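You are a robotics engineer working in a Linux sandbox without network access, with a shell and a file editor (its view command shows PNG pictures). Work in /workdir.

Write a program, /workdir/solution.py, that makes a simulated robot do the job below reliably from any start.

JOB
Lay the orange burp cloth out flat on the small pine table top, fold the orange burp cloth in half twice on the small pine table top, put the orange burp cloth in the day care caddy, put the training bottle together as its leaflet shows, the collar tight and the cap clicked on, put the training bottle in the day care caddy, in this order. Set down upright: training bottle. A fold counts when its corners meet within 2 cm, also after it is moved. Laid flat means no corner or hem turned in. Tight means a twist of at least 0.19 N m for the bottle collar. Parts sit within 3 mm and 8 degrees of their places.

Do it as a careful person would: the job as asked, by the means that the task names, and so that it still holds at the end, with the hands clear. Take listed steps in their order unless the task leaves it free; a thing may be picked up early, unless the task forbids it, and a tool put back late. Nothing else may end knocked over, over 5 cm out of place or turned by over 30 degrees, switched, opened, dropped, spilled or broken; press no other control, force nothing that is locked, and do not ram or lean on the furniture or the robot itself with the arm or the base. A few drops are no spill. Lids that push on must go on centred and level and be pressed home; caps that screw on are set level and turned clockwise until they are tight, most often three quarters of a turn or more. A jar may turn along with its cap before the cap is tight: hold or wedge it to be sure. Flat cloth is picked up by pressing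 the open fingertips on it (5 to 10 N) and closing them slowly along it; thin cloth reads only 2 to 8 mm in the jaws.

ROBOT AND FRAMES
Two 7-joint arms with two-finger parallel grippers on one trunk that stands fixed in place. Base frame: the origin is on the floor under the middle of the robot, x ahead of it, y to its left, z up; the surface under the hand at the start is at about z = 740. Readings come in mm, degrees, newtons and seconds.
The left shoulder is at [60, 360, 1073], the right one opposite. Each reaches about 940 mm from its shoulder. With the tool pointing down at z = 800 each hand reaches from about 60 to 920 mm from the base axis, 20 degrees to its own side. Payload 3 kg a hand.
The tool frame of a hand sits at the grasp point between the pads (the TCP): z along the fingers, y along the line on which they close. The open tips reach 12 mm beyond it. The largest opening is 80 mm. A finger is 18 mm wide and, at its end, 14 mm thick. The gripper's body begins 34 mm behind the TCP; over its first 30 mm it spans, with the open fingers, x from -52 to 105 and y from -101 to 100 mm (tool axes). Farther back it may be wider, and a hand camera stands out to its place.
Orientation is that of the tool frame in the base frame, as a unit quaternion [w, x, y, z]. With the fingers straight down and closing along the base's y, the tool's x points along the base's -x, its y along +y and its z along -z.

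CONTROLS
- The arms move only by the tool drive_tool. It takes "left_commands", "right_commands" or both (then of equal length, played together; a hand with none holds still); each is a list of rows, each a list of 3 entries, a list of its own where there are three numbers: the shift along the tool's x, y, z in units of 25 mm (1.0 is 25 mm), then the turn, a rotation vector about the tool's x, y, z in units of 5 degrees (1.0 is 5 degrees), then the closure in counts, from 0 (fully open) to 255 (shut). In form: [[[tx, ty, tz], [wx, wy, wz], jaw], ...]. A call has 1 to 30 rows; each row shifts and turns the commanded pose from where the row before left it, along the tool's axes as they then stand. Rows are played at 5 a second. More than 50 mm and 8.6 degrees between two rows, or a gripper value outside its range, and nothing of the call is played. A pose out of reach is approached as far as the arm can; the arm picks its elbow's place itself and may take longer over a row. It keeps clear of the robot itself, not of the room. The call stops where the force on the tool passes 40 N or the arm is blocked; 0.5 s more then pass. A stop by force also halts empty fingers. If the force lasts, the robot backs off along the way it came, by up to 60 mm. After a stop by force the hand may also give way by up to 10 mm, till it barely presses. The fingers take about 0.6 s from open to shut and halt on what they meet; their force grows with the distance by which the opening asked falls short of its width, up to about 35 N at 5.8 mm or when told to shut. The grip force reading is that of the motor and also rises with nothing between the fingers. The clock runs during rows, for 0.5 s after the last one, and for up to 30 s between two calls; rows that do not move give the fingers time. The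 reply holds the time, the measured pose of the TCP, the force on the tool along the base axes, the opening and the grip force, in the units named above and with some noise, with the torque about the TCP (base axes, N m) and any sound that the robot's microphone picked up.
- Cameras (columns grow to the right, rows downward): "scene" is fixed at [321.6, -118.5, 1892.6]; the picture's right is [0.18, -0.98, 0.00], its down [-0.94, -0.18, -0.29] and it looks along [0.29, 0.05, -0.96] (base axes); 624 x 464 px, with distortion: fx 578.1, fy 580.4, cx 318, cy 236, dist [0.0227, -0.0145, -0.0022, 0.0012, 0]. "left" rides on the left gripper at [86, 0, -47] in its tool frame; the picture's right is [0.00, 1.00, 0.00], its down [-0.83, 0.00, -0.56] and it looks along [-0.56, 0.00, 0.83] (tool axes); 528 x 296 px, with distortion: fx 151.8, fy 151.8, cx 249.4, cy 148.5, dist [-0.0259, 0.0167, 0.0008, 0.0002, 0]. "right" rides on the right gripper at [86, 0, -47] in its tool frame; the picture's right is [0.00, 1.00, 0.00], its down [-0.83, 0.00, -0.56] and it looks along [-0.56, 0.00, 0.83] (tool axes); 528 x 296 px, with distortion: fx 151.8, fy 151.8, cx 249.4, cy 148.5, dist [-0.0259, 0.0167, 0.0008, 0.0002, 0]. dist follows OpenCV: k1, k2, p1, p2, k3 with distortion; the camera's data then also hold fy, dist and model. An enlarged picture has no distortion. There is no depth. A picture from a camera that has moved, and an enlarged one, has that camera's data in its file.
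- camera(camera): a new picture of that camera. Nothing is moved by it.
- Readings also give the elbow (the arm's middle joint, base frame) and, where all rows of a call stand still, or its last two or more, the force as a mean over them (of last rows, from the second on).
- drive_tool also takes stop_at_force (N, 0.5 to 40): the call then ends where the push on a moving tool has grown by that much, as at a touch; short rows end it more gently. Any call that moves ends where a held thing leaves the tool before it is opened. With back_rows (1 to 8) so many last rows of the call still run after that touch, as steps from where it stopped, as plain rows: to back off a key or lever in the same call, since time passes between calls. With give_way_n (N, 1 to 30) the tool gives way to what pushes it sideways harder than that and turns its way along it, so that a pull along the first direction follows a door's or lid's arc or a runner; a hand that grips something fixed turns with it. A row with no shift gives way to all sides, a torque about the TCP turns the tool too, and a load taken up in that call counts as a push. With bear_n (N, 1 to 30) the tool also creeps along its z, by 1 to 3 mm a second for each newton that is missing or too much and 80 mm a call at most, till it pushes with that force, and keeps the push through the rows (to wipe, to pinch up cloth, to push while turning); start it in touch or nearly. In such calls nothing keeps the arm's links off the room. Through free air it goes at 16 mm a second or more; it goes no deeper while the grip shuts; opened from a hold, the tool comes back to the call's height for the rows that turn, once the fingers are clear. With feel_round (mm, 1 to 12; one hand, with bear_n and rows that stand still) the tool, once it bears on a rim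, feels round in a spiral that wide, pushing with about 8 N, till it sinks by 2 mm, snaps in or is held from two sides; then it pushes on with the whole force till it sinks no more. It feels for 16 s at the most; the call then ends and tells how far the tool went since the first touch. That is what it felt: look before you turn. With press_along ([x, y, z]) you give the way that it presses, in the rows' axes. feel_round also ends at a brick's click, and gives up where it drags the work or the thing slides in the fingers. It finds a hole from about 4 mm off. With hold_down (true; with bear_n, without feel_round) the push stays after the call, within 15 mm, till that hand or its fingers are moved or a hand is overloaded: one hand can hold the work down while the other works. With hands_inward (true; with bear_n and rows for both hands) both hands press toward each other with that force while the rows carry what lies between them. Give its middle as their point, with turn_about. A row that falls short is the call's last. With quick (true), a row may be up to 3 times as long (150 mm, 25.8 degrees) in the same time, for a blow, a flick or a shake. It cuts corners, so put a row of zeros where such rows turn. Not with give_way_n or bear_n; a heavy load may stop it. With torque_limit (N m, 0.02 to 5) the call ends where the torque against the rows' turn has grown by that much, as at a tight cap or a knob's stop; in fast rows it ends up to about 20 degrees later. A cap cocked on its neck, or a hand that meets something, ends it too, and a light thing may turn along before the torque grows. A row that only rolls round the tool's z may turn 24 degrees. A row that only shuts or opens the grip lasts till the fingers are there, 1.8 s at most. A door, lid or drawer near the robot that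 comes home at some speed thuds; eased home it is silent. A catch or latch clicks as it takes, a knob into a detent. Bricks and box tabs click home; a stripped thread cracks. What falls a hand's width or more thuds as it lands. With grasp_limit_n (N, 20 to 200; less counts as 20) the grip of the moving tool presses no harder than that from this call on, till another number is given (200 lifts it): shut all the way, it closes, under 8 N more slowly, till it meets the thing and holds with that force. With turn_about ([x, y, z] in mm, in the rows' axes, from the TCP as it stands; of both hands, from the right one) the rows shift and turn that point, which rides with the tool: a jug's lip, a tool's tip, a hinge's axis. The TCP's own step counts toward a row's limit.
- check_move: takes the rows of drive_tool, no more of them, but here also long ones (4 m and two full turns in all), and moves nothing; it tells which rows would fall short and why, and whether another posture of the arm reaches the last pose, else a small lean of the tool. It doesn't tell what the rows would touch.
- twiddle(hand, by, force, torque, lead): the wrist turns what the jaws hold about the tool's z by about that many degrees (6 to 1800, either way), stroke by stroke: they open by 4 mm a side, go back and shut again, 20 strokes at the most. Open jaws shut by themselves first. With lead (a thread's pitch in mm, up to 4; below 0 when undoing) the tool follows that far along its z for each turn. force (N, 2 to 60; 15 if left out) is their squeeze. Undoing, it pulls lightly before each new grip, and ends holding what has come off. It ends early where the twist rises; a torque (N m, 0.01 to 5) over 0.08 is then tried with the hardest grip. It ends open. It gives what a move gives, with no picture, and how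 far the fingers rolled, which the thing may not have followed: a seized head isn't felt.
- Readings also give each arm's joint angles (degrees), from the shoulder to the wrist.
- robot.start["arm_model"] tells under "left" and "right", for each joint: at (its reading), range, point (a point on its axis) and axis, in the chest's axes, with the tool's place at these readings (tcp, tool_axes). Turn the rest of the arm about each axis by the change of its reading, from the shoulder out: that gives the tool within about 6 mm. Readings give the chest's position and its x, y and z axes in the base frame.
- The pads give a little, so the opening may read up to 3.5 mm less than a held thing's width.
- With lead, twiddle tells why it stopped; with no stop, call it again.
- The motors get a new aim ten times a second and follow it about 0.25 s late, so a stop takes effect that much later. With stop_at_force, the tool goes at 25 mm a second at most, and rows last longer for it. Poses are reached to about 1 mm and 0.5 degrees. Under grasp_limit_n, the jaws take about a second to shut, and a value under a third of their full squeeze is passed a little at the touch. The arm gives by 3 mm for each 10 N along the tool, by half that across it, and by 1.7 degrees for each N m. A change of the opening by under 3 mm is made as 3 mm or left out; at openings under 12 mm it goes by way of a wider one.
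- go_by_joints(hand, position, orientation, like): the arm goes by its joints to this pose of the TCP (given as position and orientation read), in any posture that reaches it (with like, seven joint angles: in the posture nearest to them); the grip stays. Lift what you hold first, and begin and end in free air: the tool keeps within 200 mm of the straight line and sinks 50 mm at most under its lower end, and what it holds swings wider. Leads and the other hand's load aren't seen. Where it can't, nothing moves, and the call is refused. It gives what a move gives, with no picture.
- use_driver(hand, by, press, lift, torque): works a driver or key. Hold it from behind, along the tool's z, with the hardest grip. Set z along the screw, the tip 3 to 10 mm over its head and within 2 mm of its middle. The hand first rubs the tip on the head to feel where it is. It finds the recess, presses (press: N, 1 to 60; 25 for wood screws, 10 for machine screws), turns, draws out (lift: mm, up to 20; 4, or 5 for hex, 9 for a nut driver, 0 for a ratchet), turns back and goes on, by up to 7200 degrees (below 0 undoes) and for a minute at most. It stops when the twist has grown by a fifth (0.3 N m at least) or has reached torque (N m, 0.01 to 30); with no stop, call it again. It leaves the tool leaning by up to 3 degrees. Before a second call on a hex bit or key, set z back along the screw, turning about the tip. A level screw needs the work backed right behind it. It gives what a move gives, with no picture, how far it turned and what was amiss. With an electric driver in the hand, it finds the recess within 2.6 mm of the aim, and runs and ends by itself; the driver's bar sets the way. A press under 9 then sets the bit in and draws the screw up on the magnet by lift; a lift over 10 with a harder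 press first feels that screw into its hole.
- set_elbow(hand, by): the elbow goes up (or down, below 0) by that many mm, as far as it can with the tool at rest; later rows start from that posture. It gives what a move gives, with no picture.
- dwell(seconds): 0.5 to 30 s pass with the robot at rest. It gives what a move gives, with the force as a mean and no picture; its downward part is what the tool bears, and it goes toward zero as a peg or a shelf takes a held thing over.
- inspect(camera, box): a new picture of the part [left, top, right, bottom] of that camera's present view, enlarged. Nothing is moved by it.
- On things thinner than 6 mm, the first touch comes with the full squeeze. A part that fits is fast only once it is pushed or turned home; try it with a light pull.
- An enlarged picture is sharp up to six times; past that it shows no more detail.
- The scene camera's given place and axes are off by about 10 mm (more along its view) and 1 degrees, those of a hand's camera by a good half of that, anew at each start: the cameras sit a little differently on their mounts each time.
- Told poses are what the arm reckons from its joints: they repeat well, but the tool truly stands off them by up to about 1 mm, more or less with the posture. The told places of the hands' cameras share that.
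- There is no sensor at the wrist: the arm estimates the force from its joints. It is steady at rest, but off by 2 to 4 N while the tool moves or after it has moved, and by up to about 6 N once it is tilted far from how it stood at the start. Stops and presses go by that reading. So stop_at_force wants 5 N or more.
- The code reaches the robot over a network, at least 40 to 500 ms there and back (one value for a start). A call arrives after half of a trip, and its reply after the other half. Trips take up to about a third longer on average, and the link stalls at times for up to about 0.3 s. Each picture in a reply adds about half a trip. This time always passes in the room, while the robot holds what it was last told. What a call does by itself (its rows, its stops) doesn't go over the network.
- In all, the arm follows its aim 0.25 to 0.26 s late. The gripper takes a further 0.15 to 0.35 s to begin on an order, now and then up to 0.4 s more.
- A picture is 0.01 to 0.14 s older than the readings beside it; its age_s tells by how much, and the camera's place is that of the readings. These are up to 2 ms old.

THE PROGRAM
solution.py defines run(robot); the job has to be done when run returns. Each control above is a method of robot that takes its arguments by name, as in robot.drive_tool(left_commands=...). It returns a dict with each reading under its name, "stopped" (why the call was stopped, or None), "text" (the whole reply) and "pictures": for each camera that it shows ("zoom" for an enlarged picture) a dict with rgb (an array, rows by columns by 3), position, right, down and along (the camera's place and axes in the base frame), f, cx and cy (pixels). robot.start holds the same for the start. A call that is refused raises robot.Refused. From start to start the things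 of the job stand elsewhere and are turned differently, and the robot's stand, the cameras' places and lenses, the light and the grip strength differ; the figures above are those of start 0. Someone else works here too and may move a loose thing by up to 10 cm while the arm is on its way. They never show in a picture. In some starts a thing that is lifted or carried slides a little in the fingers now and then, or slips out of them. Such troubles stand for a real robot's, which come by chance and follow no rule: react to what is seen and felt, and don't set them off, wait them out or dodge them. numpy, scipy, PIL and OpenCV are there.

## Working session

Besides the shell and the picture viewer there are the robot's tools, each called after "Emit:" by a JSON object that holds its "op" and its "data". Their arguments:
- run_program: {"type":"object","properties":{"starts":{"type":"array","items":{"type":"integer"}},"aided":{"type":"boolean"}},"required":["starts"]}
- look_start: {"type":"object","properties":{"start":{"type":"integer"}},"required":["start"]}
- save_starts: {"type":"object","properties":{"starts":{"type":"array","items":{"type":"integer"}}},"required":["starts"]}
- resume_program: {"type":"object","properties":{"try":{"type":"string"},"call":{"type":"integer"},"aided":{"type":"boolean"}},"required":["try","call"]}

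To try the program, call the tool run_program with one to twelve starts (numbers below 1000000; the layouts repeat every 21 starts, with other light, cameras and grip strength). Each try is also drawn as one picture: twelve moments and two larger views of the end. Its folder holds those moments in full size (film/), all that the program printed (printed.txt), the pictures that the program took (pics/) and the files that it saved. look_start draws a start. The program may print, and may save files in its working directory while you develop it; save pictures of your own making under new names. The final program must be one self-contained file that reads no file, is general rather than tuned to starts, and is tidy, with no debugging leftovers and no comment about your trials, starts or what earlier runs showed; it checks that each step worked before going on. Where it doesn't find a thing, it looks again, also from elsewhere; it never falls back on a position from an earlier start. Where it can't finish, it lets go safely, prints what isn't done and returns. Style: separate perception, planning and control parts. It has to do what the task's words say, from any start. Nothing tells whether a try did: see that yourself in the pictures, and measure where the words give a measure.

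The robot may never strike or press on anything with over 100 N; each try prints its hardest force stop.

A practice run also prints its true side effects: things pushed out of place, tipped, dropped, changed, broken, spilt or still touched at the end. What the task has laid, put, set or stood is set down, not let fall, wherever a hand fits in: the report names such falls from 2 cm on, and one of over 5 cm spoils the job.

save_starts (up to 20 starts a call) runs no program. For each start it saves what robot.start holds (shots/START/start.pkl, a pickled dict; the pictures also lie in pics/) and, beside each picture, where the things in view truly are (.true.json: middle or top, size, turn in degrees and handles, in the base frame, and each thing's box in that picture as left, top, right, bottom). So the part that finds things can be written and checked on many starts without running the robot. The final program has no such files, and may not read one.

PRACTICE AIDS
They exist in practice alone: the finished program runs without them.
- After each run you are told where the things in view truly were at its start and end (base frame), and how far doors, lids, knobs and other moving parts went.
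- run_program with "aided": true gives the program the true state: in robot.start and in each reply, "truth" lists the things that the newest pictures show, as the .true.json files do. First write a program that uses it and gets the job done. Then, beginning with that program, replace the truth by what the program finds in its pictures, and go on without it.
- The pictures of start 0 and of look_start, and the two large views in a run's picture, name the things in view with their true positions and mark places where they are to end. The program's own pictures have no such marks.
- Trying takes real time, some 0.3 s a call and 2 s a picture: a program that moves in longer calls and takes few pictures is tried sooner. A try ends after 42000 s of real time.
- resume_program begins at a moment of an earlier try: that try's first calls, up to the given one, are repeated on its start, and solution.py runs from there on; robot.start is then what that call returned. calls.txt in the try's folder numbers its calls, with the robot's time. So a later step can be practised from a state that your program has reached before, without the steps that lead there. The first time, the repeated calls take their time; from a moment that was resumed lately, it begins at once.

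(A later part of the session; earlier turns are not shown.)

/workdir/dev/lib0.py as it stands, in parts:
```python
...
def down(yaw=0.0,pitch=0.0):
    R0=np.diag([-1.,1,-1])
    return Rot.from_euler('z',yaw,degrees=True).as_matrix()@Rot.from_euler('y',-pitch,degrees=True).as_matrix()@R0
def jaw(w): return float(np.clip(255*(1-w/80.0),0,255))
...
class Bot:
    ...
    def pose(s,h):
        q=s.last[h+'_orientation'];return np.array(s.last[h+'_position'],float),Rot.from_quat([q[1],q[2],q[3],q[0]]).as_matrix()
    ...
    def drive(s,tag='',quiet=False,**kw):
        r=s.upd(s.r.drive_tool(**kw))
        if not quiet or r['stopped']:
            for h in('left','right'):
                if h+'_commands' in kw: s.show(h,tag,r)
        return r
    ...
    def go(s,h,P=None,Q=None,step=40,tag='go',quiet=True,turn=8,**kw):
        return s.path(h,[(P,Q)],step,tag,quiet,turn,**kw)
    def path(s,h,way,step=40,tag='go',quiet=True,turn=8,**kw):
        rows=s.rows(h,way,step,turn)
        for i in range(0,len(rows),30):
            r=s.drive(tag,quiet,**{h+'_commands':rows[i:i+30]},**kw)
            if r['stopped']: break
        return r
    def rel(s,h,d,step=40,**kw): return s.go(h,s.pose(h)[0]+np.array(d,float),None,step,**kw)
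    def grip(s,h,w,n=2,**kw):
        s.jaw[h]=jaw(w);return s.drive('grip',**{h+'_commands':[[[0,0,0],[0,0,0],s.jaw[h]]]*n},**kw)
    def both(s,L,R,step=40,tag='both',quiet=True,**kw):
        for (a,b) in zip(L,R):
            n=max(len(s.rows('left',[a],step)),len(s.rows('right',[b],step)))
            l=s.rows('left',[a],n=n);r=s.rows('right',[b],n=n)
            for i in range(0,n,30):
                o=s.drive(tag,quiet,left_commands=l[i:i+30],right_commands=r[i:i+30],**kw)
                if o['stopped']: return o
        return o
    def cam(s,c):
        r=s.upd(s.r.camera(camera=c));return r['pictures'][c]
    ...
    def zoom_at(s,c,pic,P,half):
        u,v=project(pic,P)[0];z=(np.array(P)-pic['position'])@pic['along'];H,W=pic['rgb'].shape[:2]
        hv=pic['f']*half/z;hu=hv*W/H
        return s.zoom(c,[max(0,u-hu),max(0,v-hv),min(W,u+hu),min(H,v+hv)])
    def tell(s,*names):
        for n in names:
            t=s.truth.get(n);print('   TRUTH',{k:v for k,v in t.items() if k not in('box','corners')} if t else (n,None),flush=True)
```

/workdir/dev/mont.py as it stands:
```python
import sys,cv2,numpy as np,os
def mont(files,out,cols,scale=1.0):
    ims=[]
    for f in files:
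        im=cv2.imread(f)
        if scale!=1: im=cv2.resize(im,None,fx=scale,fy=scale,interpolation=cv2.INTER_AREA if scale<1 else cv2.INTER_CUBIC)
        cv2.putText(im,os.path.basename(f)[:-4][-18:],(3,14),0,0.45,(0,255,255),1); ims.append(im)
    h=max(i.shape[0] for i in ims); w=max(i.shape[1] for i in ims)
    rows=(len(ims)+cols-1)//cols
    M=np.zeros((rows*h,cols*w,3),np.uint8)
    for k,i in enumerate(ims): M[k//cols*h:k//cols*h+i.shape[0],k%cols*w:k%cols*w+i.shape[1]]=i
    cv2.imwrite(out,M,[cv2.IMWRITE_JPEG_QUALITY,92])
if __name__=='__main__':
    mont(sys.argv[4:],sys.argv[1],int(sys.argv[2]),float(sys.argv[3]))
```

View /workdir/view/a.jpg

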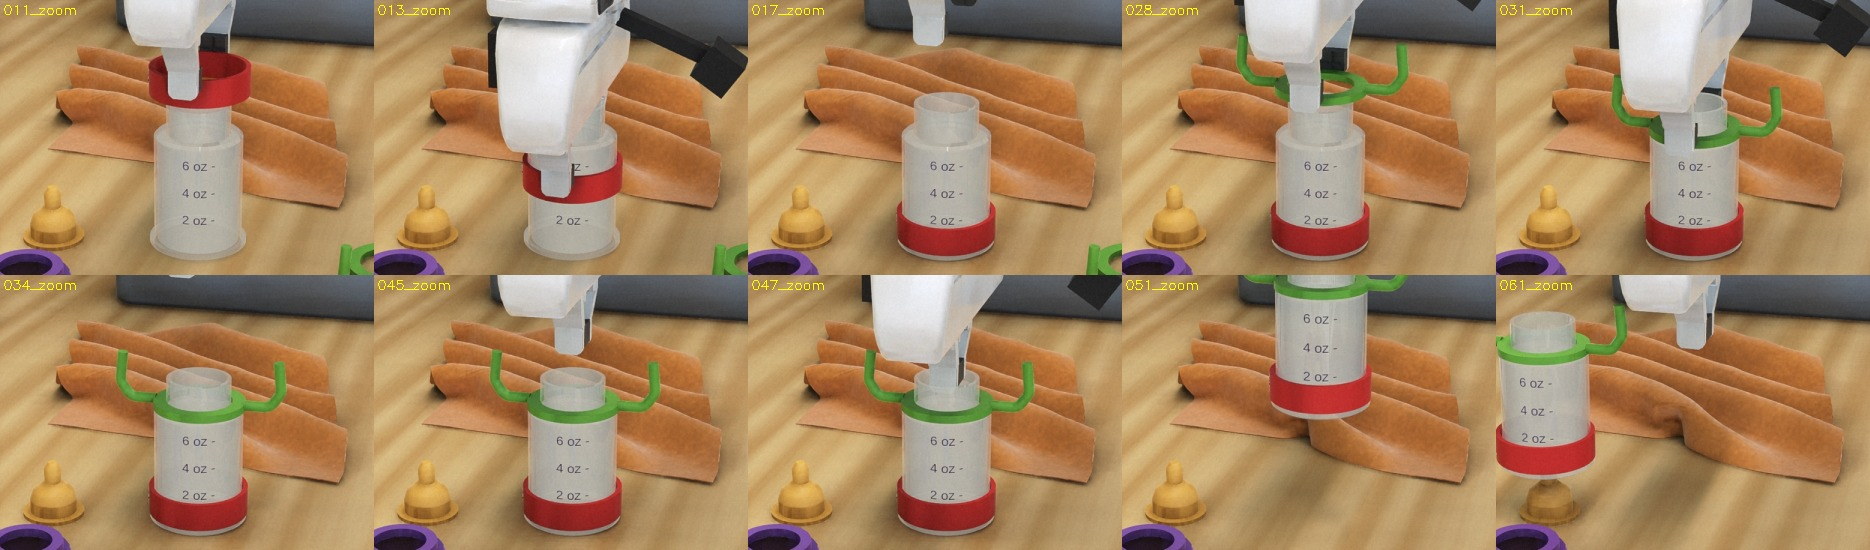

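```bash
cd /workdir; cat > solution.py <<'E'
import sys; sys.path.insert(0,'/workdir/dev')
from lib0 import *
def run(robot):
    b=Bot(robot); sc=b.cam('scene'); h='left'
    B=np.array(b.truth['training bottle']['centre'][:2])
    def snap(*n):
        b.zoom_at('scene',sc,[*B,835],70); b.tell('training bottle',*n)
    def pick(n,tip,w,yaw=0,lim=20):
        c=b.truth[n]['centre']
        b.jaw[h]=jaw(w)
        b.path(h,[([*b.pose(h)[0][:2],930],None),([c[0],c[1],930],down(yaw)),([c[0],c[1],800],down(yaw))])
        b.go(h,[c[0],c[1],752+tip],down(yaw),10,tag='at '+n,quiet=False)
        b.grip(h,0,grasp_limit_n=lim)
        r=b.go(h,[c[0],c[1],930],down(yaw),30,quiet=False)
        assert not r['stopped']
        b.cam(h)
    def over(z,yaw=0):
        b.go(h,[*B,930],down(yaw)); b.go(h,[*B,z],down(yaw),10,quiet=False)
    pick('air vent',15.5,50)
    over(872); snap('air vent')
    b.go(h,[*B,845],down(0),4,quiet=False,stop_at_force=6); snap('air vent')
    b.grip(h,50); b.rel(h,[0,0,80]); snap('air vent')
    pick('bottle nipple',5,56)
    over(876); snap('bottle nipple')
    b.go(h,[*B,850],down(0),4,quiet=False,stop_at_force=6); snap('bottle nipple')
    b.grip(h,56); b.rel(h,[0,0,80]); snap('bottle nipple')
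    pick('bottle collar',10,80,lim=200)
    over(905); snap('bottle collar')
    b.go(h,[*B,840],down(0),4,quiet=False,stop_at_force=6); snap('bottle collar')
    for i in range(5):
        r=b.drive('turn',left_commands=[[[0,0,0],[0,0,1],255]]*4+[[[0,0,0],[0,0,0],255]]*2,bear_n=5,torque_limit=0.3); b.cam('scene');b.tell('training bottle','bottle collar','handle ring')
        print([k for k in r if 'allow' in k],r.get("left joints allow a turn about the tool's z of"))
E
```

```text
(no output)
```

Emit:
{"op": "resume_program", "data": {"try": "005_start19", "call": 34, "aided": true}}

```text
start 19: the program ran to its end; ended at 109 s after 47 calls; force stops 1, the hardest at 49 N; side effects: tb collar is still touched; picture: runs/006_start19/film.png
truly, at the start (base frame, mm): orange burp cloth middle [588.0, -46.0, 751.0], its own corners [[495.0, -147.0, 741.0], [732.0, -209.0, 746.0], [683.0, 58.0, 741.0], [444.0, 118.0, 743.0]], 60% lying open; small pine table top top [710.0, -82.0, 740.0], turned 90.0 degrees; day caddy top [570.0, -395.0, 744.0], turned -90.0 degrees; training bottle middle [528.0, 190.0, 789.0], turned -166.0 degrees; name band middle [654.0, 95.0, 749.0], turned 82.0 degrees; handle ring middle [398.0, 199.0, 757.0], turned -121.0 degrees; air vent middle [493.0, 342.0, 751.0], turned -48.0 degrees; bottle nipple middle [623.0, 209.0, 758.0], turned -128.0 degrees; bottle collar middle [608.0, 298.0, 752.0], turned 83.0 degrees; travel cap middle [765.0, 359.0, 761.0], turned 167.0 degrees; day care caddy middle [570.0, -395.0, 770.0], turned -90.0 degrees; lemon bar middle [500.0, 483.0, 754.0], turned -89.0 degrees; chocolate chip blondie middle [610.0, 483.0, 754.0], turned -93.0 degrees; small baking sheet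 middle [555.0, 520.0, 746.0], turned -90.0 degrees; fudge brownie middle [500.0, 558.0, 754.0], turned -87.0 degrees; raspberry bar middle [610.0, 558.0, 754.0], turned -91.0 degrees
truly, at the end (base frame, mm): orange burp cloth middle [588.0, -46.0, 751.0], its own corners [[495.0, -147.0, 741.0], [732.0, -209.0, 746.0], [683.0, 58.0, 741.0], [444.0, 118.0, 743.0]], 60% lying open; small pine table top top [710.0, -82.0, 740.0], turned 90.0 degrees; day caddy top [570.0, -395.0, 744.0], turned -90.0 degrees; training bottle middle [528.0, 188.0, 789.0], turned 160.0 degrees; name band middle [527.0, 188.0, 754.0], turned 48.0 degrees; handle ring middle [528.0, 188.0, 835.0], turned 146.0 degrees; air vent middle [527.0, 188.0, 839.0], turned -90.0 degrees; bottle nipple middle [623.0, 209.0, 758.0], turned -128.0 degrees; bottle collar middle [528.0, 188.0, 842.0], turned -17.0 degrees; travel cap middle [765.0, 359.0, 761.0], turned 167.0 degrees; lemon bar middle [500.0, 483.0, 754.0], turned -89.0 degrees; day care caddy middle [570.0, -395.0, 770.0], turned -90.0 degrees; chocolate chip blondie middle [610.0, 483.0, 754.0], turned -93.0 degrees; small baking sheet middle [555.0, 520.0, 746.0], turned -90.0 degrees; fudge brownie middle [500.0, 558.0, 754.0], turned -87.0 degrees; raspberry bar middle [610.0, 558.0, 754.0], turned -91.0 degrees
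H {'name': 'training bottle', 'centre': [528.0, 189.0, 789.0], 'size': [64.0, 64.0, 98.0], 'yaw': 175.0, 'tilt': 0, 'foot_top_z': [740.0, 838.0]}
   TRUTH {'name': 'bottle collar', 'centre': [528.0, 189.0, 842.0], 'size': [54.0, 54.0, 24.0], 'yaw': 43.0, 'tilt': 0, 'foot_top_z': [830.0, 854.0]}
   TRUTH {'name': 'handle ring', 'centre': [528.0, 188.0, 835.0], 'size': [115.0, 60.0, 34.0], 'yaw': 161.0, 'tilt': 0, 'foot_top_z': [818.0, 852.0]}
["left joints allow a turn about the tool's z of"] [230.0, -180.0]
[104.4 /95] turn left p=[527.5, 189.2, 852.2] F=[-1.6, -0.4, 4.3] T=[-0.04, -0.19, 0.1] w=52.8 g=35.2 ['stops so far: 1, the hardest at 49 N']
   TRUTH {'name': 'training bottle', 'centre': [528.0, 189.0, 789.0], 'size': [64.0, 64.0, 98.0], 'yaw': 174.0, 'tilt': 0, 'foot_top_z': [740.0, 838.0]}
   TRUTH {'name': 'bottle collar', 'centre': [528.0, 189.0, 842.0], 'size': [54.0, 54.0, 24.0], 'yaw': 23.0, 'tilt': 0, 'foot_top_z': [830.0, 854.0]}
   TRUTH {'name': 'handle ring', 'centre': [528.0, 188.0, 835.0], 'size': [115.0, 60.0, 34.0], 'yaw': 160.0, 'tilt': 0, 'foot_top_z': [818.0, 852.0]}
["left joints allow a turn about the tool's z of"] [210.0, -200.0]
[106.4 /101] turn left p=[527.9, 189.3, 852.2] F=[-0.2, 0.6, 3.6] T=[-0.14, 0.03, 0.1] w=52.8 g=35.8 ['stops so far: 1, the hardest at 49 N']
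   TRUTH {'name': 'training bottle', 'centre': [528.0, 189.0, 789.0], 'size': [64.0, 64.0, 98.0], 'yaw': 168.0, 'tilt': 0, 'foot_top_z': [740.0, 838.0]}
   TRUTH {'name': 'bottle collar', 'centre': [528.0, 189.0, 842.0], 'size': [54.0, 54.0, 24.0], 'yaw': 3.0, 'tilt': 0, 'foot_top_z': [829.0, 854.0]}
   TRUTH {'name': 'handle ring', 'centre': [528.0, 188.0, 835.0], 'size': [115.0, 60.0, 34.0], 'yaw': 154.0, 'tilt': 0, 'foot_top_z': [818.0, 852.0]}
["left joints allow a turn about the tool's z of"] [190.0, -220.0]
[108.5 /107] turn left p=[527.9, 188.8, 851.8] F=[-0.8, 0.4, 4.9] T=[-0.05, 0.0, 0.07] w=52.8 g=35.6 ['stops so far: 1, the hardest at 49 N']
   TRUTH {'name': 'training bottle', 'centre': [528.0, 188.0, 789.0], 'size': [64.0, 64.0, 98.0], 'yaw': 160.0, 'tilt': 0, 'foot_top_z': [740.0, 838.0]}
   TRUTH {'name': 'bottle collar', 'centre': [528.0, 188.0, 842.0], 'size': [54.0, 54.0, 24.0], 'yaw': -17.0, 'tilt': 0, 'foot_top_z': [829.0, 854.0]}
   TRUTH {'name': 'handle ring', 'centre': [528.0, 188.0, 835.0], 'size': [115.0, 60.0, 34.0], 'yaw': 146.0, 'tilt': 0, 'foot_top_z': [818.0, 852.0]}
["left joints allow a turn about the tool's z of"] [170.0, -240.0]
```

```bash
cd /workdir; cut -c1-330 runs/006_start19/printed.txt | grep -v "'training bottle'" | head -36; python3 dev/mont.py view/a.jpg 4 0.7 $(ls runs/006_start19/pics/*zoom.png | tail -8); cat runs/006_start19/calls.txt | tr '\n' ';'
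```

```text
[52.9 /4] at air vent left p=[497.6, 347.4, 767.3] F=[1.0, 0.3, 1.6] T=[-0.2, 0.0, 0.16] w=49.8 g=0.0 
[55.4 /6] grip left p=[497.6, 347.4, 767.3] F=[1.1, 0.4, 1.5] T=[-0.2, 0.0, 0.17] w=21.5 g=17.5 
[57.2 /9] go left p=[497.3, 346.8, 930.4] F=[-0.6, 0.5, 0.1] T=[-0.11, -0.02, -0.07] w=21.5 g=17.9 
[60.7 /14] go left p=[527.2, 190.8, 871.5] F=[-1.0, 1.4, 0.8] T=[-0.22, -0.21, 0.02] w=21.5 g=17.4 
   TRUTH {'name': 'air vent', 'centre': [528.0, 191.0, 855.0], 'size': [41.0, 41.0, 22.0], 'yaw': -57.0, 'tilt': 0, 'foot_top_z': [844.0, 866.0]}
[62.8 /19] go left p=[527.4, 190.5, 855.6] F=[0.7, 0.7, 1.2] T=[-0.15, 0.13, 0.18] w=21.5 g=17.6 ["stopped in row 6 (left hand): the force on the tool changed by as much as was asked; the commanded pose now lies on the row's line, as far along as the tool got"]
   TRUTH {'name': 'air vent', 'centre': [528.0, 191.0, 839.0], 'size': [41.0, 41.0, 22.0], 'yaw': -57.0, 'tilt': 0, 'foot_top_z': [828.0, 850.0]}
[64.5 /22] grip left p=[527.4, 190.5, 855.6] F=[0.6, 0.6, 1.0] T=[-0.12, 0.14, 0.18] w=49.5 g=0.0 
   TRUTH {'name': 'air vent', 'centre': [528.0, 190.0, 839.0], 'size': [41.0, 41.0, 22.0], 'yaw': -57.0, 'tilt': 0, 'foot_top_z': [828.0, 850.0]}
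[69.5 /30] at bottle nipple left p=[622.5, 206.9, 793.2] F=[-1.1, -0.2, 3.7] T=[0.0, 0.16, 0.06] w=55.5 g=0.0 ['stops so far: 1, the hardest at 49 N', 'stopped in row 4 (left hand): the force on the tool passed its limit at 49 N (the readings are from after the stop); the commanded pose is now the measured one']
[72.7 /42] grip left p=[622.4, 207.3, 795.1] F=[-0.4, 0.7, 2.4] T=[-0.22, 0.03, 0.0] w=0.0 g=12.8 ['stops so far: 1, the hardest at 49 N']
[74.3 /44] go left p=[622.8, 210.1, 928.6] F=[0.2, 1.0, 0.0] T=[-0.12, -0.18, -0.06] w=0.0 g=12.3 ['stops so far: 1, the hardest at 49 N']
[77.6 /47] go left p=[529.2, 188.8, 876.6] F=[0.1, 0.6, 1.8] T=[-0.11, -0.07, 0.07] w=0.0 g=12.6 ['stops so far: 1, the hardest at 49 N']
   TRUTH {'name': 'bottle nipple', 'centre': [623.0, 209.0, 758.0], 'size': [41.0, 41.0, 37.0], 'yaw': -128.0, 'tilt': 0, 'foot_top_z': [740.0, 777.0]}
[79.6 /51] go left p=[527.9, 190.7, 862.7] F=[0.1, 0.8, 1.4] T=[-0.07, -0.02, 0.12] w=0.0 g=13.2 ['stops so far: 1, the hardest at 49 N', "stopped in row 5 (left hand): the force on the tool changed by as much as was asked; the commanded pose now lies on the row's line, as far along as the tool got"]
   TRUTH {'name': 'bottle nipple', 'centre': [623.0, 209.0, 758.0], 'size': [41.0, 41.0, 37.0], 'yaw': -128.0, 'tilt': 0, 'foot_top_z': [740.0, 777.0]}
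[81.4 /55] grip left p=[527.9, 190.6, 862.9] F=[-0.3, 0.8, 1.3] T=[-0.03, -0.08, 0.05] w=56.2 g=0.0 ['stops so far: 1, the hardest at 49 N']
   TRUTH {'name': 'bottle nipple', 'centre': [623.0, 209.0, 758.0], 'size': [41.0, 41.0, 37.0], 'yaw': -128.0, 'tilt': 0, 'foot_top_z': [740.0, 777.0]}
[86.5 /60] at bottle collar left p=[608.3, 298.1, 762.6] F=[0.1, -0.2, 1.2] T=[-0.1, 0.05, -0.01] w=80.0 g=0.0 ['stops so far: 1, the hardest at 49 N']
[88.7 /63] grip left p=[608.2, 298.0, 762.6] F=[0.2, -0.4, 1.4] T=[-0.04, 0.08, 0.03] w=52.8 g=36.0 ['stops so far: 1, the hardest at 49 N']
[90.5 /65] go left p=[608.2, 297.8, 930.3] F=[-0.6, 0.6, 0.1] T=[-0.09, -0.07, -0.03] w=52.8 g=35.8 ['stops so far: 1, the hardest at 49 N']
[93.4 /70] go left p=[528.8, 189.5, 904.8] F=[0.0, 1.3, 1.5] T=[-0.14, 0.03, 0.1] w=52.8 g=36.0 ['stops so far: 1, the hardest at 49 N']
   TRUTH {'name': 'bottle collar', 'centre': [529.0, 190.0, 894.0], 'size': [54.0, 54.0, 24.0], 'yaw': 83.0, 'tilt': 0, 'foot_top_z': [882.0, 906.0]}
[97.4 /77] go left p=[527.8, 188.9, 852.7] F=[-0.1, 0.0, 2.8] T=[-0.05, 0.12, -0.04] w=52.8 g=35.7 ['stops so far: 1, the hardest at 49 N', "stopped in row 16 (left hand): the force on the tool changed by as much as was asked; the commanded pose now lies on the row's line, as far along as the tool got"]
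   TRUTH {'name': 'bottle collar', 'centre': [528.0, 189.0, 842.0], 'size': [54.0, 54.0, 24.0], 'yaw': 83.0, 'tilt': 0, 'foot_top_z': [830.0, 854.0]}
[100.3 /84] turn left p=[527.9, 189.2, 852.5] F=[-0.5, -0.2, 6.6] T=[0.0, 0.01, 0.07] w=52.8 g=36.5 ['stops so far: 1, the hardest at 49 N']
   TRUTH {'name': 'bottle collar', 'centre': [528.0, 189.0, 842.0], 'size': [54.0, 54.0, 24.0], 'yaw': 63.0, 'tilt': 0, 'foot_top_z': [830.0, 854.0]}
   TRUTH {'name': 'handle ring', 'centre': [529.0, 189.0, 835.0], 'size': [115.0, 60.0, 34.0], 'yaw': 167.0, 'tilt': 0, 'foot_top_z': [818.0, 852.0]}
["left joints allow a turn about the tool's z of"] [250.0, -160.0]
[102.3 /89] turn left p=[527.3, 189.2, 852.4] F=[-0.5, 1.0, 4.6] T=[-0.12, -0.08, 0.09] w=52.8 g=35.8 ['stops so far: 1, the hardest at 49 N']
   TRUTH {'name': 'bottle collar', 'centre': [528.0, 189.0, 842.0], 'size': [54.0, 54.0, 24.0], 'yaw': 43.0, 'tilt': 0, 'foot_top_z': [830.0, 854.0]}
   TRUTH {'name': 'handle ring', 'centre': [528.0, 188.0, 835.0], 'size': [115.0, 60.0, 34.0], 'yaw': 161.0, 'tilt': 0, 'foot_top_z': [818.0, 852.0]}
["left joints allow a turn about the tool's z of"] [230.0, -180.0]
[104.4 /95] turn left p=[527.5, 189.2, 852.2] F=[-1.6, -0.4, 4.3] T=[-0.04, -0.19, 0.1] w=52.8 g=35.2 ['stops so far: 1, the hardest at 49 N']
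   TRUTH {'name': 'bottle collar', 'centre': [528.0, 189.0, 842.0], 'size': [54.0, 54.0, 24.0], 'yaw': 23.0, 'tilt': 0, 'foot_top_z': [830.0, 854.0]}
   TRUTH {'name': 'handle ring', 'centre': [528.0, 188.0, 835.0], 'size': [115.0, 60.0, 34.0], 'yaw': 160.0, 'tilt': 0, 'foot_top_z': [818.0, 852.0]}
1 3.6 s drive_tool;2 4.8 s drive_tool;3 6.7 s drive_tool;4 8.7 s drive_tool;5 8.8 s camera;6 10.5 s drive_tool;7 11.9 s drive_tool;8 12.7 s drive_tool;9 12.8 s inspect;10 16.6 s drive_tool;11 16.8 s inspect;12 18.1 s drive_tool;13 19.3 s drive_tool;14 19.5 s inspect;15 22.8 s drive_tool;16 24.2 s drive_tool;17 26.5 s drive_tool;18 28.3 s drive_tool;19 28.5 s camera;20 30.8 s drive_tool;21 32.2 s drive_tool;22 33.1 s drive_tool;23 33.2 s inspect;24 35.9 s drive_tool;25 36.0 s inspect;26 37.3 s drive_tool;27 38.6 s drive_tool;28 38.7 s inspect;29 42.4 s drive_tool;30 43.6 s drive_tool;31 45.5 s drive_tool;32 46.4 s drive_tool;33 46.5 s camera;34 48.2 s drive_tool;35 48.4 s camera;36 51.5 s drive_tool;37 52.9 s drive_tool;38 55.4 s drive_tool;39 57.2 s drive_tool;40 57.4 s camera;41 58.9 s drive_tool;42 60.7 s drive_tool;43 60.9 s inspect;44 62.8 s drive_tool;45 63.0 s inspect;46 64.5 s drive_tool;47 65.7 s drive_tool;48 65.8 s inspect;49 68.1 s drive_tool;50 69.5 s drive_tool;51 72.7 s drive_tool;52 74.3 s drive_tool;53 74.5 s camera;54 75.8 s drive_tool;55 77.6 s drive_tool;56 77.8 s inspect;57 79.6 s drive_tool;58 79.7 s inspect;59 81.4 s drive_tool;60 82.5 s drive_tool;61 82.6 s inspect;62 85.1 s drive_tool;63 86.5 s drive_tool;64 88.7 s drive_tool;65 90.5 s drive_tool;66 90.7 s camera;67 92.2 s drive_tool;68 93.4 s drive_tool;69 93.5 s inspect;70 97.4 s drive_tool;71 97.6 s inspect;72 100.3 s drive_tool;73 100.4 s camera;74 102.3 s drive_tool;75 102.5 s camera;76 104.4 s drive_tool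;77 104.5 s camera;78 106.4 s drive_tool;79 106.5 s camera;80 108.5 s drive_tool;81 108.6 s camera;
```

View /workdir/view/a.jpg

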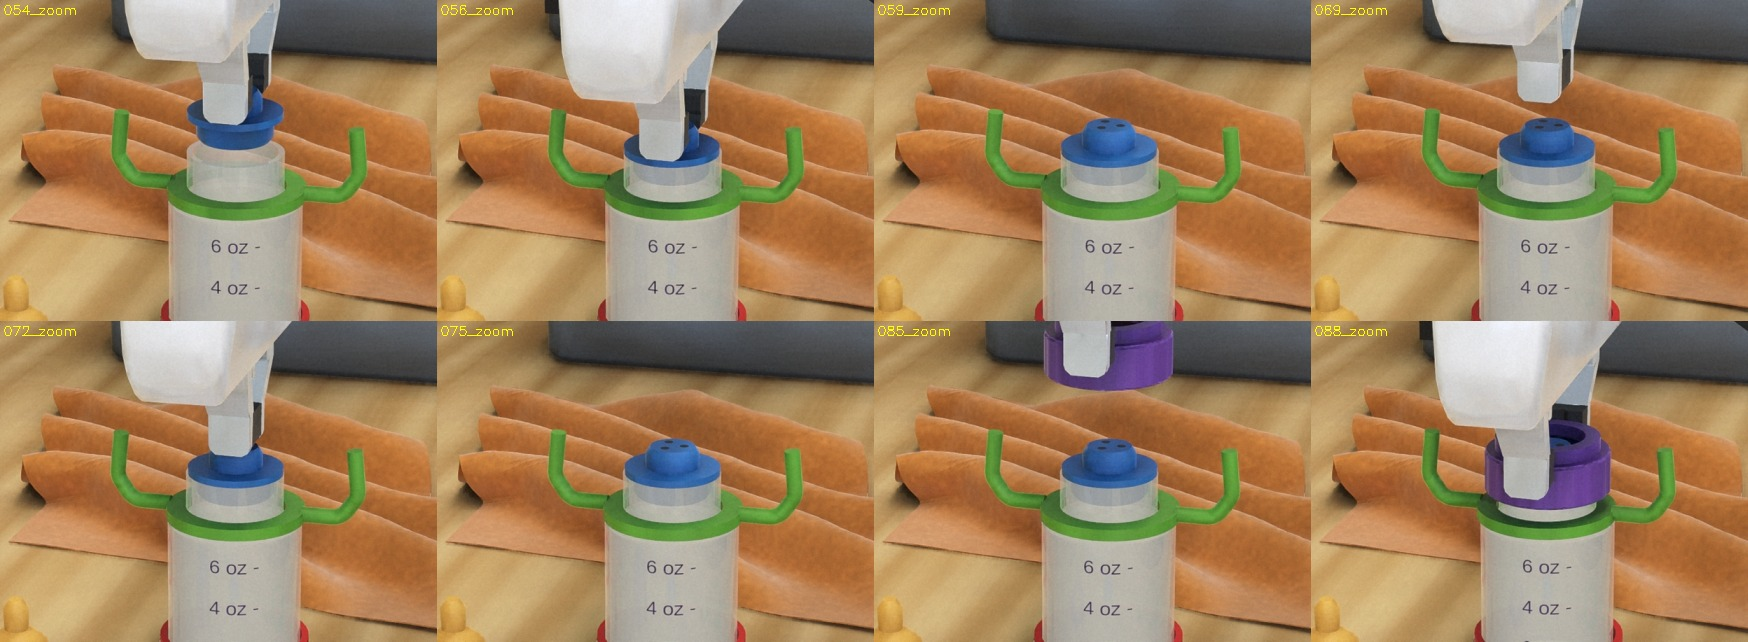

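```bash
cd /workdir; cat > solution.py <<'E'
import sys; sys.path.insert(0,'/workdir/dev')
from lib0 import *
def run(robot):
    b=Bot(robot); sc=b.cam('scene'); h='left'
    B=np.array(b.truth['training bottle']['centre'][:2])
    def snap(*n):
        b.zoom_at('scene',sc,[*B,835],70); b.tell(*n)
    def pick(n,tip,w,yaw=0,lim=20):
        c=b.truth[n]['centre']
        b.jaw[h]=jaw(w)
        b.path(h,[([*b.pose(h)[0][:2],930],None),([c[0],c[1],930],down(yaw)),([c[0],c[1],800],down(yaw))])
        b.go(h,[c[0],c[1],752+tip],down(yaw),10,tag='at '+n,quiet=False)
        b.grip(h,0,grasp_limit_n=lim)
        r=b.go(h,[c[0],c[1],930],down(yaw),30,quiet=False)
        assert not r['stopped']
        b.cam(h)
    def over(z,yaw=0):
        b.go(h,[*B,930],down(yaw)); b.go(h,[*B,z],down(yaw),10,quiet=False)
    pick('bottle nipple',5,56,-45)
    over(876); snap('bottle nipple')
    b.go(h,[*B,850],down(0),4,quiet=False,stop_at_force=6); snap('bottle nipple')
    b.grip(h,56); b.rel(h,[0,0,80]); snap('bottle nipple')
    pick('bottle collar',10,80,lim=200)
    over(905,100); snap('bottle collar')
    b.go(h,[*B,840],down(100),4,quiet=False,stop_at_force=6); snap('bottle collar')
    for i in range(9):
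        r=b.drive('turn',left_commands=[[[0,0,0],[0,0,1],255]]*8+[[[0,0,0],[0,0,0],255]]*2,bear_n=20,torque_limit=0.35); snap()
        print('     ',[(n,b.truth[n]['yaw'],b.truth[n]['centre'],b.truth[n]['foot_top_z']) for n in ('training bottle','bottle collar','handle ring')],r.get("left joints allow a turn about the tool's z of"))
        if r['stopped']: break
E
```

```text
(no output)
```

Emit:
{"op": "resume_program", "data": {"try": "006_start19", "call": 48, "aided": true}}

```text
start 19: the program ran to its end; ended at 128 s after 42 calls; force stops 0; side effects: tb collar is still touched; picture: runs/007_start19/film.png
truly, at the start (base frame, mm): orange burp cloth middle [588.0, -46.0, 751.0], its own corners [[495.0, -147.0, 741.0], [732.0, -209.0, 746.0], [683.0, 58.0, 741.0], [444.0, 118.0, 743.0]], 60% lying open; small pine table top top [710.0, -82.0, 740.0], turned 90.0 degrees; day caddy top [570.0, -395.0, 744.0], turned -90.0 degrees; training bottle middle [528.0, 190.0, 789.0], turned -166.0 degrees; name band middle [654.0, 95.0, 749.0], turned 82.0 degrees; handle ring middle [398.0, 199.0, 757.0], turned -121.0 degrees; air vent middle [493.0, 342.0, 751.0], turned -48.0 degrees; bottle nipple middle [623.0, 209.0, 758.0], turned -128.0 degrees; bottle collar middle [608.0, 298.0, 752.0], turned 83.0 degrees; travel cap middle [765.0, 359.0, 761.0], turned 167.0 degrees; day care caddy middle [570.0, -395.0, 770.0], turned -90.0 degrees; lemon bar middle [500.0, 483.0, 754.0], turned -89.0 degrees; chocolate chip blondie middle [610.0, 483.0, 754.0], turned -93.0 degrees; small baking sheet middle [555.0, 520.0, 746.0], turned -90.0 degrees; fudge brownie middle [500.0, 558.0, 754.0], turned -87.0 degrees; raspberry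 bar middle [610.0, 558.0, 754.0], turned -91.0 degrees
truly, at the end (base frame, mm): orange burp cloth middle [588.0, -46.0, 751.0], its own corners [[495.0, -147.0, 741.0], [732.0, -209.0, 746.0], [683.0, 58.0, 741.0], [444.0, 118.0, 743.0]], 60% lying open; small pine table top top [710.0, -82.0, 740.0], turned 90.0 degrees; day caddy top [570.0, -395.0, 744.0], turned -90.0 degrees; training bottle middle [543.0, 271.0, 771.0], turned 65.0 degrees; name band middle [511.0, 285.0, 772.0], turned 66.0 degrees; handle ring middle [602.0, 242.0, 754.0], turned 66.0 degrees; air vent middle [632.0, 238.0, 751.0], turned -46.0 degrees; bottle nipple middle [556.0, 303.0, 751.0], turned -32.0 degrees; bottle collar middle [533.0, 186.0, 769.0], turned -174.0 degrees; travel cap middle [765.0, 359.0, 761.0], turned 167.0 degrees; lemon bar middle [500.0, 483.0, 754.0], turned -89.0 degrees; chocolate chip blondie middle [610.0, 483.0, 754.0], turned -93.0 degrees; day care caddy middle [570.0, -395.0, 770.0], turned -90.0 degrees; small baking sheet middle [555.0, 520.0, 746.0], turned -90.0 degrees; fudge brownie middle [500.0, 558.0, 754.0], turned -87.0 degrees; raspberry bar middle [610.0, 558.0, 754.0], turned -91.0 degrees
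 21.4] T=[0.4, 0.42, 0.07] w=52.8 g=35.8 
      [('training bottle', 154.0, [498.0, 216.0, 793.0], [738.0, 847.0]), ('bottle collar', 103.0, [530.0, 188.0, 856.0], [841.0, 871.0]), ('handle ring', 143.0, [504.0, 220.0, 838.0], [815.0, 861.0])] [290.0, -120.0]
[110.0 /107] turn left p=[529.4, 187.9, 846.5] F=[-0.6, -2.6, 10.9] T=[0.23, 0.15, 0.11] w=52.5 g=35.6 
      [('training bottle', 152.0, [490.0, 213.0, 790.0], [739.0, 841.0]), ('bottle collar', 61.0, [529.0, 188.0, 838.0], [809.0, 866.0]), ('handle ring', 137.0, [491.0, 215.0, 836.0], [818.0, 855.0])] [250.0, -160.0]
[112.8 /119] turn left p=[529.5, 187.2, 823.5] F=[0.3, -2.9, 14.9] T=[0.09, 0.34, 0.1] w=52.5 g=34.8 
      [('training bottle', 145.0, [488.0, 224.0, 791.0], [739.0, 842.0]), ('bottle collar', 22.0, [529.0, 188.0, 815.0], [783.0, 847.0]), ('handle ring', 136.0, [493.0, 221.0, 841.0], [810.0, 871.0])] [210.0, -200.0]
[116.5 /136] turn left p=[528.4, 188.8, 791.2] F=[-0.6, 0.4, 0.9] T=[-0.14, 0.03, 0.13] w=52.5 g=34.9 
      [('training bottle', 95.0, [510.0, 257.0, 793.0], [732.0, 853.0]), ('bottle collar', -14.0, [528.0, 190.0, 784.0], [750.0, 818.0]), ('handle ring', 98.0, [529.0, 224.0, 819.0], [758.0, 880.0])] [170.0, -240.0]
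[119.4 /148] turn left p=[529.0, 190.0, 776.3] F=[-3.9, 4.9, 18.9] T=[-0.04, -0.08, 0.12] w=52.5 g=35.4 
      [('training bottle', 66.0, [542.0, 271.0, 771.0], [726.0, 816.0]), ('bottle collar', -54.0, [530.0, 191.0, 769.0], [735.0, 803.0]), ('handle ring', 59.0, [594.0, 246.0, 767.0], [725.0, 809.0])] [130.0, -280.0]
[122.2 /155] turn left p=[531.3, 190.2, 776.3] F=[2.1, 6.3, 19.7] T=[-0.19, -0.04, 0.09] w=52.5 g=34.8 
      [('training bottle', 66.0, [542.0, 271.0, 771.0], [726.0, 816.0]), ('bottle collar', -94.0, [532.0, 190.0, 769.0], [735.0, 803.0]), ('handle ring', 59.0, [594.0, 246.0, 767.0], [725.0, 809.0])] [90.0, -320.0]
[125.1 /161] turn left p=[532.4, 189.5, 776.1] F=[6.4, 3.3, 19.1] T=[-0.41, -0.27, 0.09] w=52.5 g=34.3 
      [('training bottle', 65.0, [543.0, 271.0, 771.0], [727.0, 815.0]), ('bottle collar', -134.0, [533.0, 189.0, 769.0], [735.0, 803.0]), ('handle ring', 66.0, [602.0, 242.0, 754.0], [720.0, 788.0])] [50.0, -360.0]
[127.9 /167] turn left p=[532.5, 187.6, 776.1] F=[5.7, -1.2, 18.8] T=[-0.16, -0.29, 0.13] w=52.5 g=34.9 
      [('training bottle', 65.0, [543.0, 271.0, 771.0], [727.0, 815.0]), ('bottle collar', -174.0, [533.0, 186.0, 769.0], [735.0, 803.0]), ('handle ring', 66.0, [602.0, 242.0, 754.0], [720.0, 788.0])] [10.0, -360.0]
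```

```bash
cd /workdir; d=$(ls -d runs/* | tail -1); echo $d; cut -c1-300 $d/printed.txt;  tail -n 42 $d/calls.txt | tr '\n' ';'
```

```text
runs/007_start19
[70.5 /7] at bottle nipple left p=[623.2, 209.4, 757.8] F=[0.1, 1.3, 1.2] T=[-0.1, 0.05, 0.23] w=55.5 g=0.2 
[73.4 /10] grip left p=[623.6, 209.3, 758.0] F=[-0.5, 1.4, 3.0] T=[-0.14, -0.14, 0.08] w=14.8 g=20.1 
[75.2 /15] go left p=[623.3, 209.2, 929.8] F=[0.5, 0.3, 1.3] T=[-0.14, 0.02, -0.03] w=14.8 g=20.0 
[79.2 /22] go left p=[527.7, 189.7, 875.9] F=[0.5, 0.3, 0.6] T=[-0.04, 0.14, 0.11] w=14.8 g=20.0 
   TRUTH {'name': 'bottle nipple', 'centre': [527.0, 190.0, 877.0], 'size': [41.0, 41.0, 37.0], 'yaw': -75.0, 'tilt': 1, 'foot_top_z': [858.0, 896.0]}
[81.2 /29] go left p=[528.4, 190.1, 864.0] F=[0.2, 0.9, 1.7] T=[0.0, -0.05, 0.06] w=15.0 g=20.9 ["stopped in row 6 (left hand): the force on the tool changed by as much as was asked; the commanded pose now lies on the row's line, as far along as the tool got"]
   TRUTH {'name': 'bottle nipple', 'centre': [528.0, 190.0, 865.0], 'size': [41.0, 41.0, 37.0], 'yaw': -75.0, 'tilt': 2, 'foot_top_z': [846.0, 884.0]}
[82.7 /34] grip left p=[528.2, 190.6, 863.8] F=[-0.2, 1.1, 0.7] T=[-0.06, 0.03, 0.15] w=56.0 g=0.1 
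   TRUTH {'name': 'bottle nipple', 'centre': [556.0, 302.0, 751.0], 'size': [41.0, 41.0, 37.0], 'yaw': -33.0, 'tilt': 116, 'foot_top_z': [723.0, 780.0]}
[87.8 /39] at bottle collar left p=[608.2, 297.9, 762.1] F=[0.3, 0.3, 1.0] T=[0.01, 0.16, -0.05] w=80.0 g=0.0 
[89.7 /42] grip left p=[608.1, 297.9, 761.8] F=[0.6, 0.4, 1.2] T=[-0.04, 0.24, 0.01] w=52.8 g=35.6 
[91.5 /46] go left p=[606.9, 297.9, 929.2] F=[0.9, 0.9, 0.0] T=[-0.24, 0.11, 0.16] w=52.8 g=36.0 
[96.3 /54] go left p=[527.0, 189.6, 904.0] F=[0.5, 0.9, 1.3] T=[-0.22, 0.21, 0.07] w=52.8 g=35.9 
   TRUTH {'name': 'bottle collar', 'centre': [527.0, 190.0, 894.0], 'size': [54.0, 54.0, 24.0], 'yaw': -177.0, 'tilt': 0, 'foot_top_z': [882.0, 907.0]}
[99.7 /60] go left p=[528.8, 189.1, 866.2] F=[-0.9, -0.4, 1.4] T=[0.02, -0.18, 0.08] w=52.8 g=35.7 ["stopped in row 13 (left hand): the force on the tool changed by as much as was asked; the commanded pose now lies on the row's line, as far along as the tool got"]
   TRUTH {'name': 'bottle collar', 'centre': [529.0, 190.0, 856.0], 'size': [54.0, 54.0, 24.0], 'yaw': -177.0, 'tilt': 0, 'foot_top_z': [844.0, 869.0]}
[104.2 /80] turn left p=[528.8, 187.0, 862.5] F=[-4.7, -1.8, 19.8] T=[0.13, 0.77, 0.14] w=52.8 g=35.9 
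      [('training bottle', 164.0, [494.0, 204.0, 790.0], [739.0, 840.0]), ('bottle collar', 143.0, [529.0, 188.0, 853.0], [840.0, 866.0]), ('handle ring', 153.0, [495.0, 204.0, 836.0], [817.0, 855.0])] [330.0, -80.0]
[107.0 /92] turn left p=[529.8, 187.2, 865.2] F=[-0.1, -2.8, 21.4] T=[0.4, 0.42, 0.07] w=52.8 g=35.8 
      [('training bottle', 154.0, [498.0, 216.0, 793.0], [738.0, 847.0]), ('bottle collar', 103.0, [530.0, 188.0, 856.0], [841.0, 871.0]), ('handle ring', 143.0, [504.0, 220.0, 838.0], [815.0, 861.0])] [290.0, -120.0]
[110.0 /107] turn left p=[529.4, 187.9, 846.5] F=[-0.6, -2.6, 10.9] T=[0.23, 0.15, 0.11] w=52.5 g=35.6 
      [('training bottle', 152.0, [490.0, 213.0, 790.0], [739.0, 841.0]), ('bottle collar', 61.0, [529.0, 188.0, 838.0], [809.0, 866.0]), ('handle ring', 137.0, [491.0, 215.0, 836.0], [818.0, 855.0])] [250.0, -160.0]
[112.8 /119] turn left p=[529.5, 187.2, 823.5] F=[0.3, -2.9, 14.9] T=[0.09, 0.34, 0.1] w=52.5 g=34.8 
      [('training bottle', 145.0, [488.0, 224.0, 791.0], [739.0, 842.0]), ('bottle collar', 22.0, [529.0, 188.0, 815.0], [783.0, 847.0]), ('handle ring', 136.0, [493.0, 221.0, 841.0], [810.0, 871.0])] [210.0, -200.0]
[116.5 /136] turn left p=[528.4, 188.8, 791.2] F=[-0.6, 0.4, 0.9] T=[-0.14, 0.03, 0.13] w=52.5 g=34.9 
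      [('training bottle', 95.0, [510.0, 257.0, 793.0], [732.0, 853.0]), ('bottle collar', -14.0, [528.0, 190.0, 784.0], [750.0, 818.0]), ('handle ring', 98.0, [529.0, 224.0, 819.0], [758.0, 880.0])] [170.0, -240.0]
[119.4 /148] turn left p=[529.0, 190.0, 776.3] F=[-3.9, 4.9, 18.9] T=[-0.04, -0.08, 0.12] w=52.5 g=35.4 
      [('training bottle', 66.0, [542.0, 271.0, 771.0], [726.0, 816.0]), ('bottle collar', -54.0, [530.0, 191.0, 769.0], [735.0, 803.0]), ('handle ring', 59.0, [594.0, 246.0, 767.0], [725.0, 809.0])] [130.0, -280.0]
[122.2 /155] turn left p=[531.3, 190.2, 776.3] F=[2.1, 6.3, 19.7] T=[-0.19, -0.04, 0.09] w=52.5 g=34.8 
      [('training bottle', 66.0, [542.0, 271.0, 771.0], [726.0, 816.0]), ('bottle collar', -94.0, [532.0, 190.0, 769.0], [735.0, 803.0]), ('handle ring', 59.0, [594.0, 246.0, 767.0], [725.0, 809.0])] [90.0, -320.0]
[125.1 /161] turn left p=[532.4, 189.5, 776.1] F=[6.4, 3.3, 19.1] T=[-0.41, -0.27, 0.09] w=52.5 g=34.3 
      [('training bottle', 65.0, [543.0, 271.0, 771.0], [727.0, 815.0]), ('bottle collar', -134.0, [533.0, 189.0, 769.0], [735.0, 803.0]), ('handle ring', 66.0, [602.0, 242.0, 754.0], [720.0, 788.0])] [50.0, -360.0]
[127.9 /167] turn left p=[532.5, 187.6, 776.1] F=[5.7, -1.2, 18.8] T=[-0.16, -0.29, 0.13] w=52.5 g=34.9 
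      [('training bottle', 65.0, [543.0, 271.0, 771.0], [727.0, 815.0]), ('bottle collar', -174.0, [533.0, 186.0, 769.0], [735.0, 803.0]), ('handle ring', 66.0, [602.0, 242.0, 754.0], [720.0, 788.0])] [10.0, -360.0]
49 66.0 s camera;50 68.9 s drive_tool;51 70.5 s drive_tool;52 73.4 s drive_tool;53 75.2 s drive_tool;54 75.3 s camera;55 77.4 s drive_tool;56 79.2 s drive_tool;57 79.3 s inspect;58 81.2 s drive_tool;59 81.3 s inspect;60 82.7 s drive_tool;61 83.7 s drive_tool;62 83.8 s inspect;63 86.3 s drive_tool;64 87.8 s drive_tool;65 89.7 s drive_tool;66 91.5 s drive_tool;67 91.7 s camera;68 95.1 s drive_tool;69 96.3 s drive_tool;70 96.5 s inspect;71 99.7 s drive_tool;72 99.8 s inspect;73 104.2 s drive_tool;74 104.3 s inspect;75 107.0 s drive_tool;76 107.3 s inspect;77 110.0 s drive_tool;78 110.1 s inspect;79 112.8 s drive_tool;80 113.0 s inspect;81 116.5 s drive_tool;82 116.6 s inspect;83 119.4 s drive_tool;84 119.5 s inspect;85 122.2 s drive_tool;86 122.3 s inspect;87 125.1 s drive_tool;88 125.2 s inspect;89 127.9 s drive_tool;90 128.0 s inspect;
```

```bash
cd /workdir; ls runs/007_start19/pics | grep png | tail -22 | tr '\n' ' '; python3 dev/mont.py view/a.jpg 3 0.8 $(ls runs/007_start19/pics/*.png | tail -16 | head -6)
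```

```text
061_zoom.png 062_scene.png 068_left.png 072_zoom.png 074_zoom.png 077_zoom.png 084_left.png 087_zoom.png 090_zoom.png 092_zoom.png 095_zoom.png 097_zoom.png 100_zoom.png 102_zoom.png 105_zoom.png 107_zoom.png 109_zoom.png 112_zoom.png 
```

View /workdir/view/a.jpg

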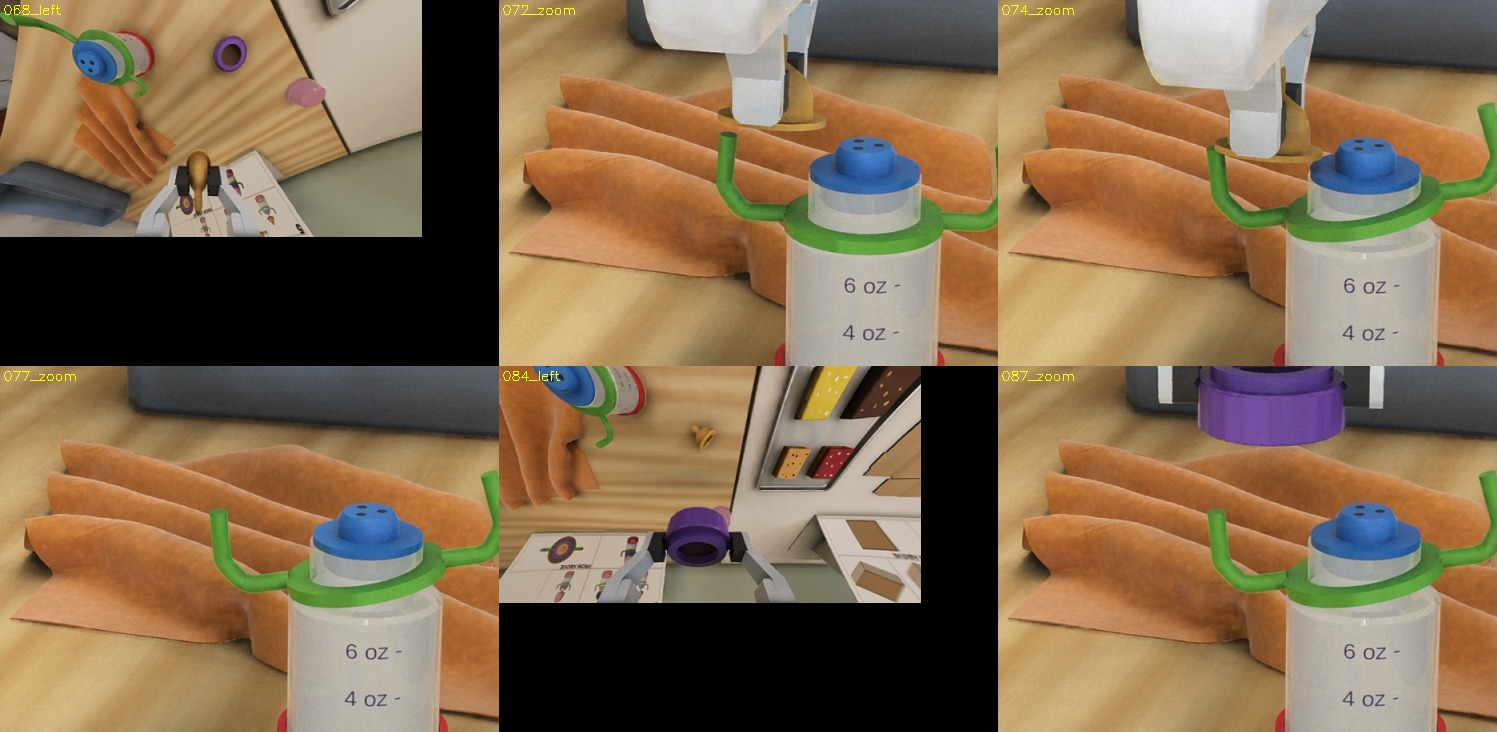

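```bash
cd /workdir; cat >> dev/lib0.py <<'E'
    def cloth(s):
        t=s.truth['orange burp cloth'];c=np.array(t['own_corners'])
        print('   CLOTH',c.astype(int).tolist(),'top',t['top_z'],'open',t['lies_open'],'sides',np.linalg.norm(c-np.roll(c,-1,0),axis=1).round(),'diag',np.linalg.norm(c[:2]-c[2:],axis=1).round(),{k:v for k,v in t.items() if k not in('own_corners','corners','top_z','lies_open','name','centre','box')},flush=True);return c
def unit(v): v=np.array(v,float);return v/np.linalg.norm(v)
E
cat > solution.py <<'E'
import sys; sys.path.insert(0,'/workdir/dev')
from lib0 import *
def run(robot):
    b=Bot(robot); sc=robot.start['pictures']['scene']
    c=b.cloth(); d=unit(c[2,:2]-c[0,:2])
    def snap(): b.zoom_at('scene',sc,[*c[:,:2].mean(0),770],150); b.cloth()
    snap()
    pl=c[2,:2]-25*d; pr=c[0,:2]+25*d
    b.jaw={'left':255,'right':255}
    b.both([([*pl,950],down(-90))],[([*pr,950],down(0))],quiet=False)
    b.both([([*pl,790],down(-90))],[([*pr,790],down(0))],quiet=False)
    b.go('left',[*pl,745],None,4,stop_at_force=6,quiet=False)
    b.go('right',[*pr,745],None,4,stop_at_force=6,quiet=False)
    snap()
    Z=[[0,0,0],[0,0,0],255]
    b.drive('hold',left_commands=[Z]*3,bear_n=6,hold_down=True)
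    for i in range(5):
        rows=b.rows('right',[(b.pose('right')[0]-[*(35*d),0],None)],7)
        b.drive('drag',right_commands=rows,bear_n=5); snap()
    b.both([(b.pose('left')[0]+[0,0,150],None)],[(b.pose('right')[0]+[0,0,150],None)]); snap()
    b.cam('right');b.cam('left')
E
```

```text
(no output)
```

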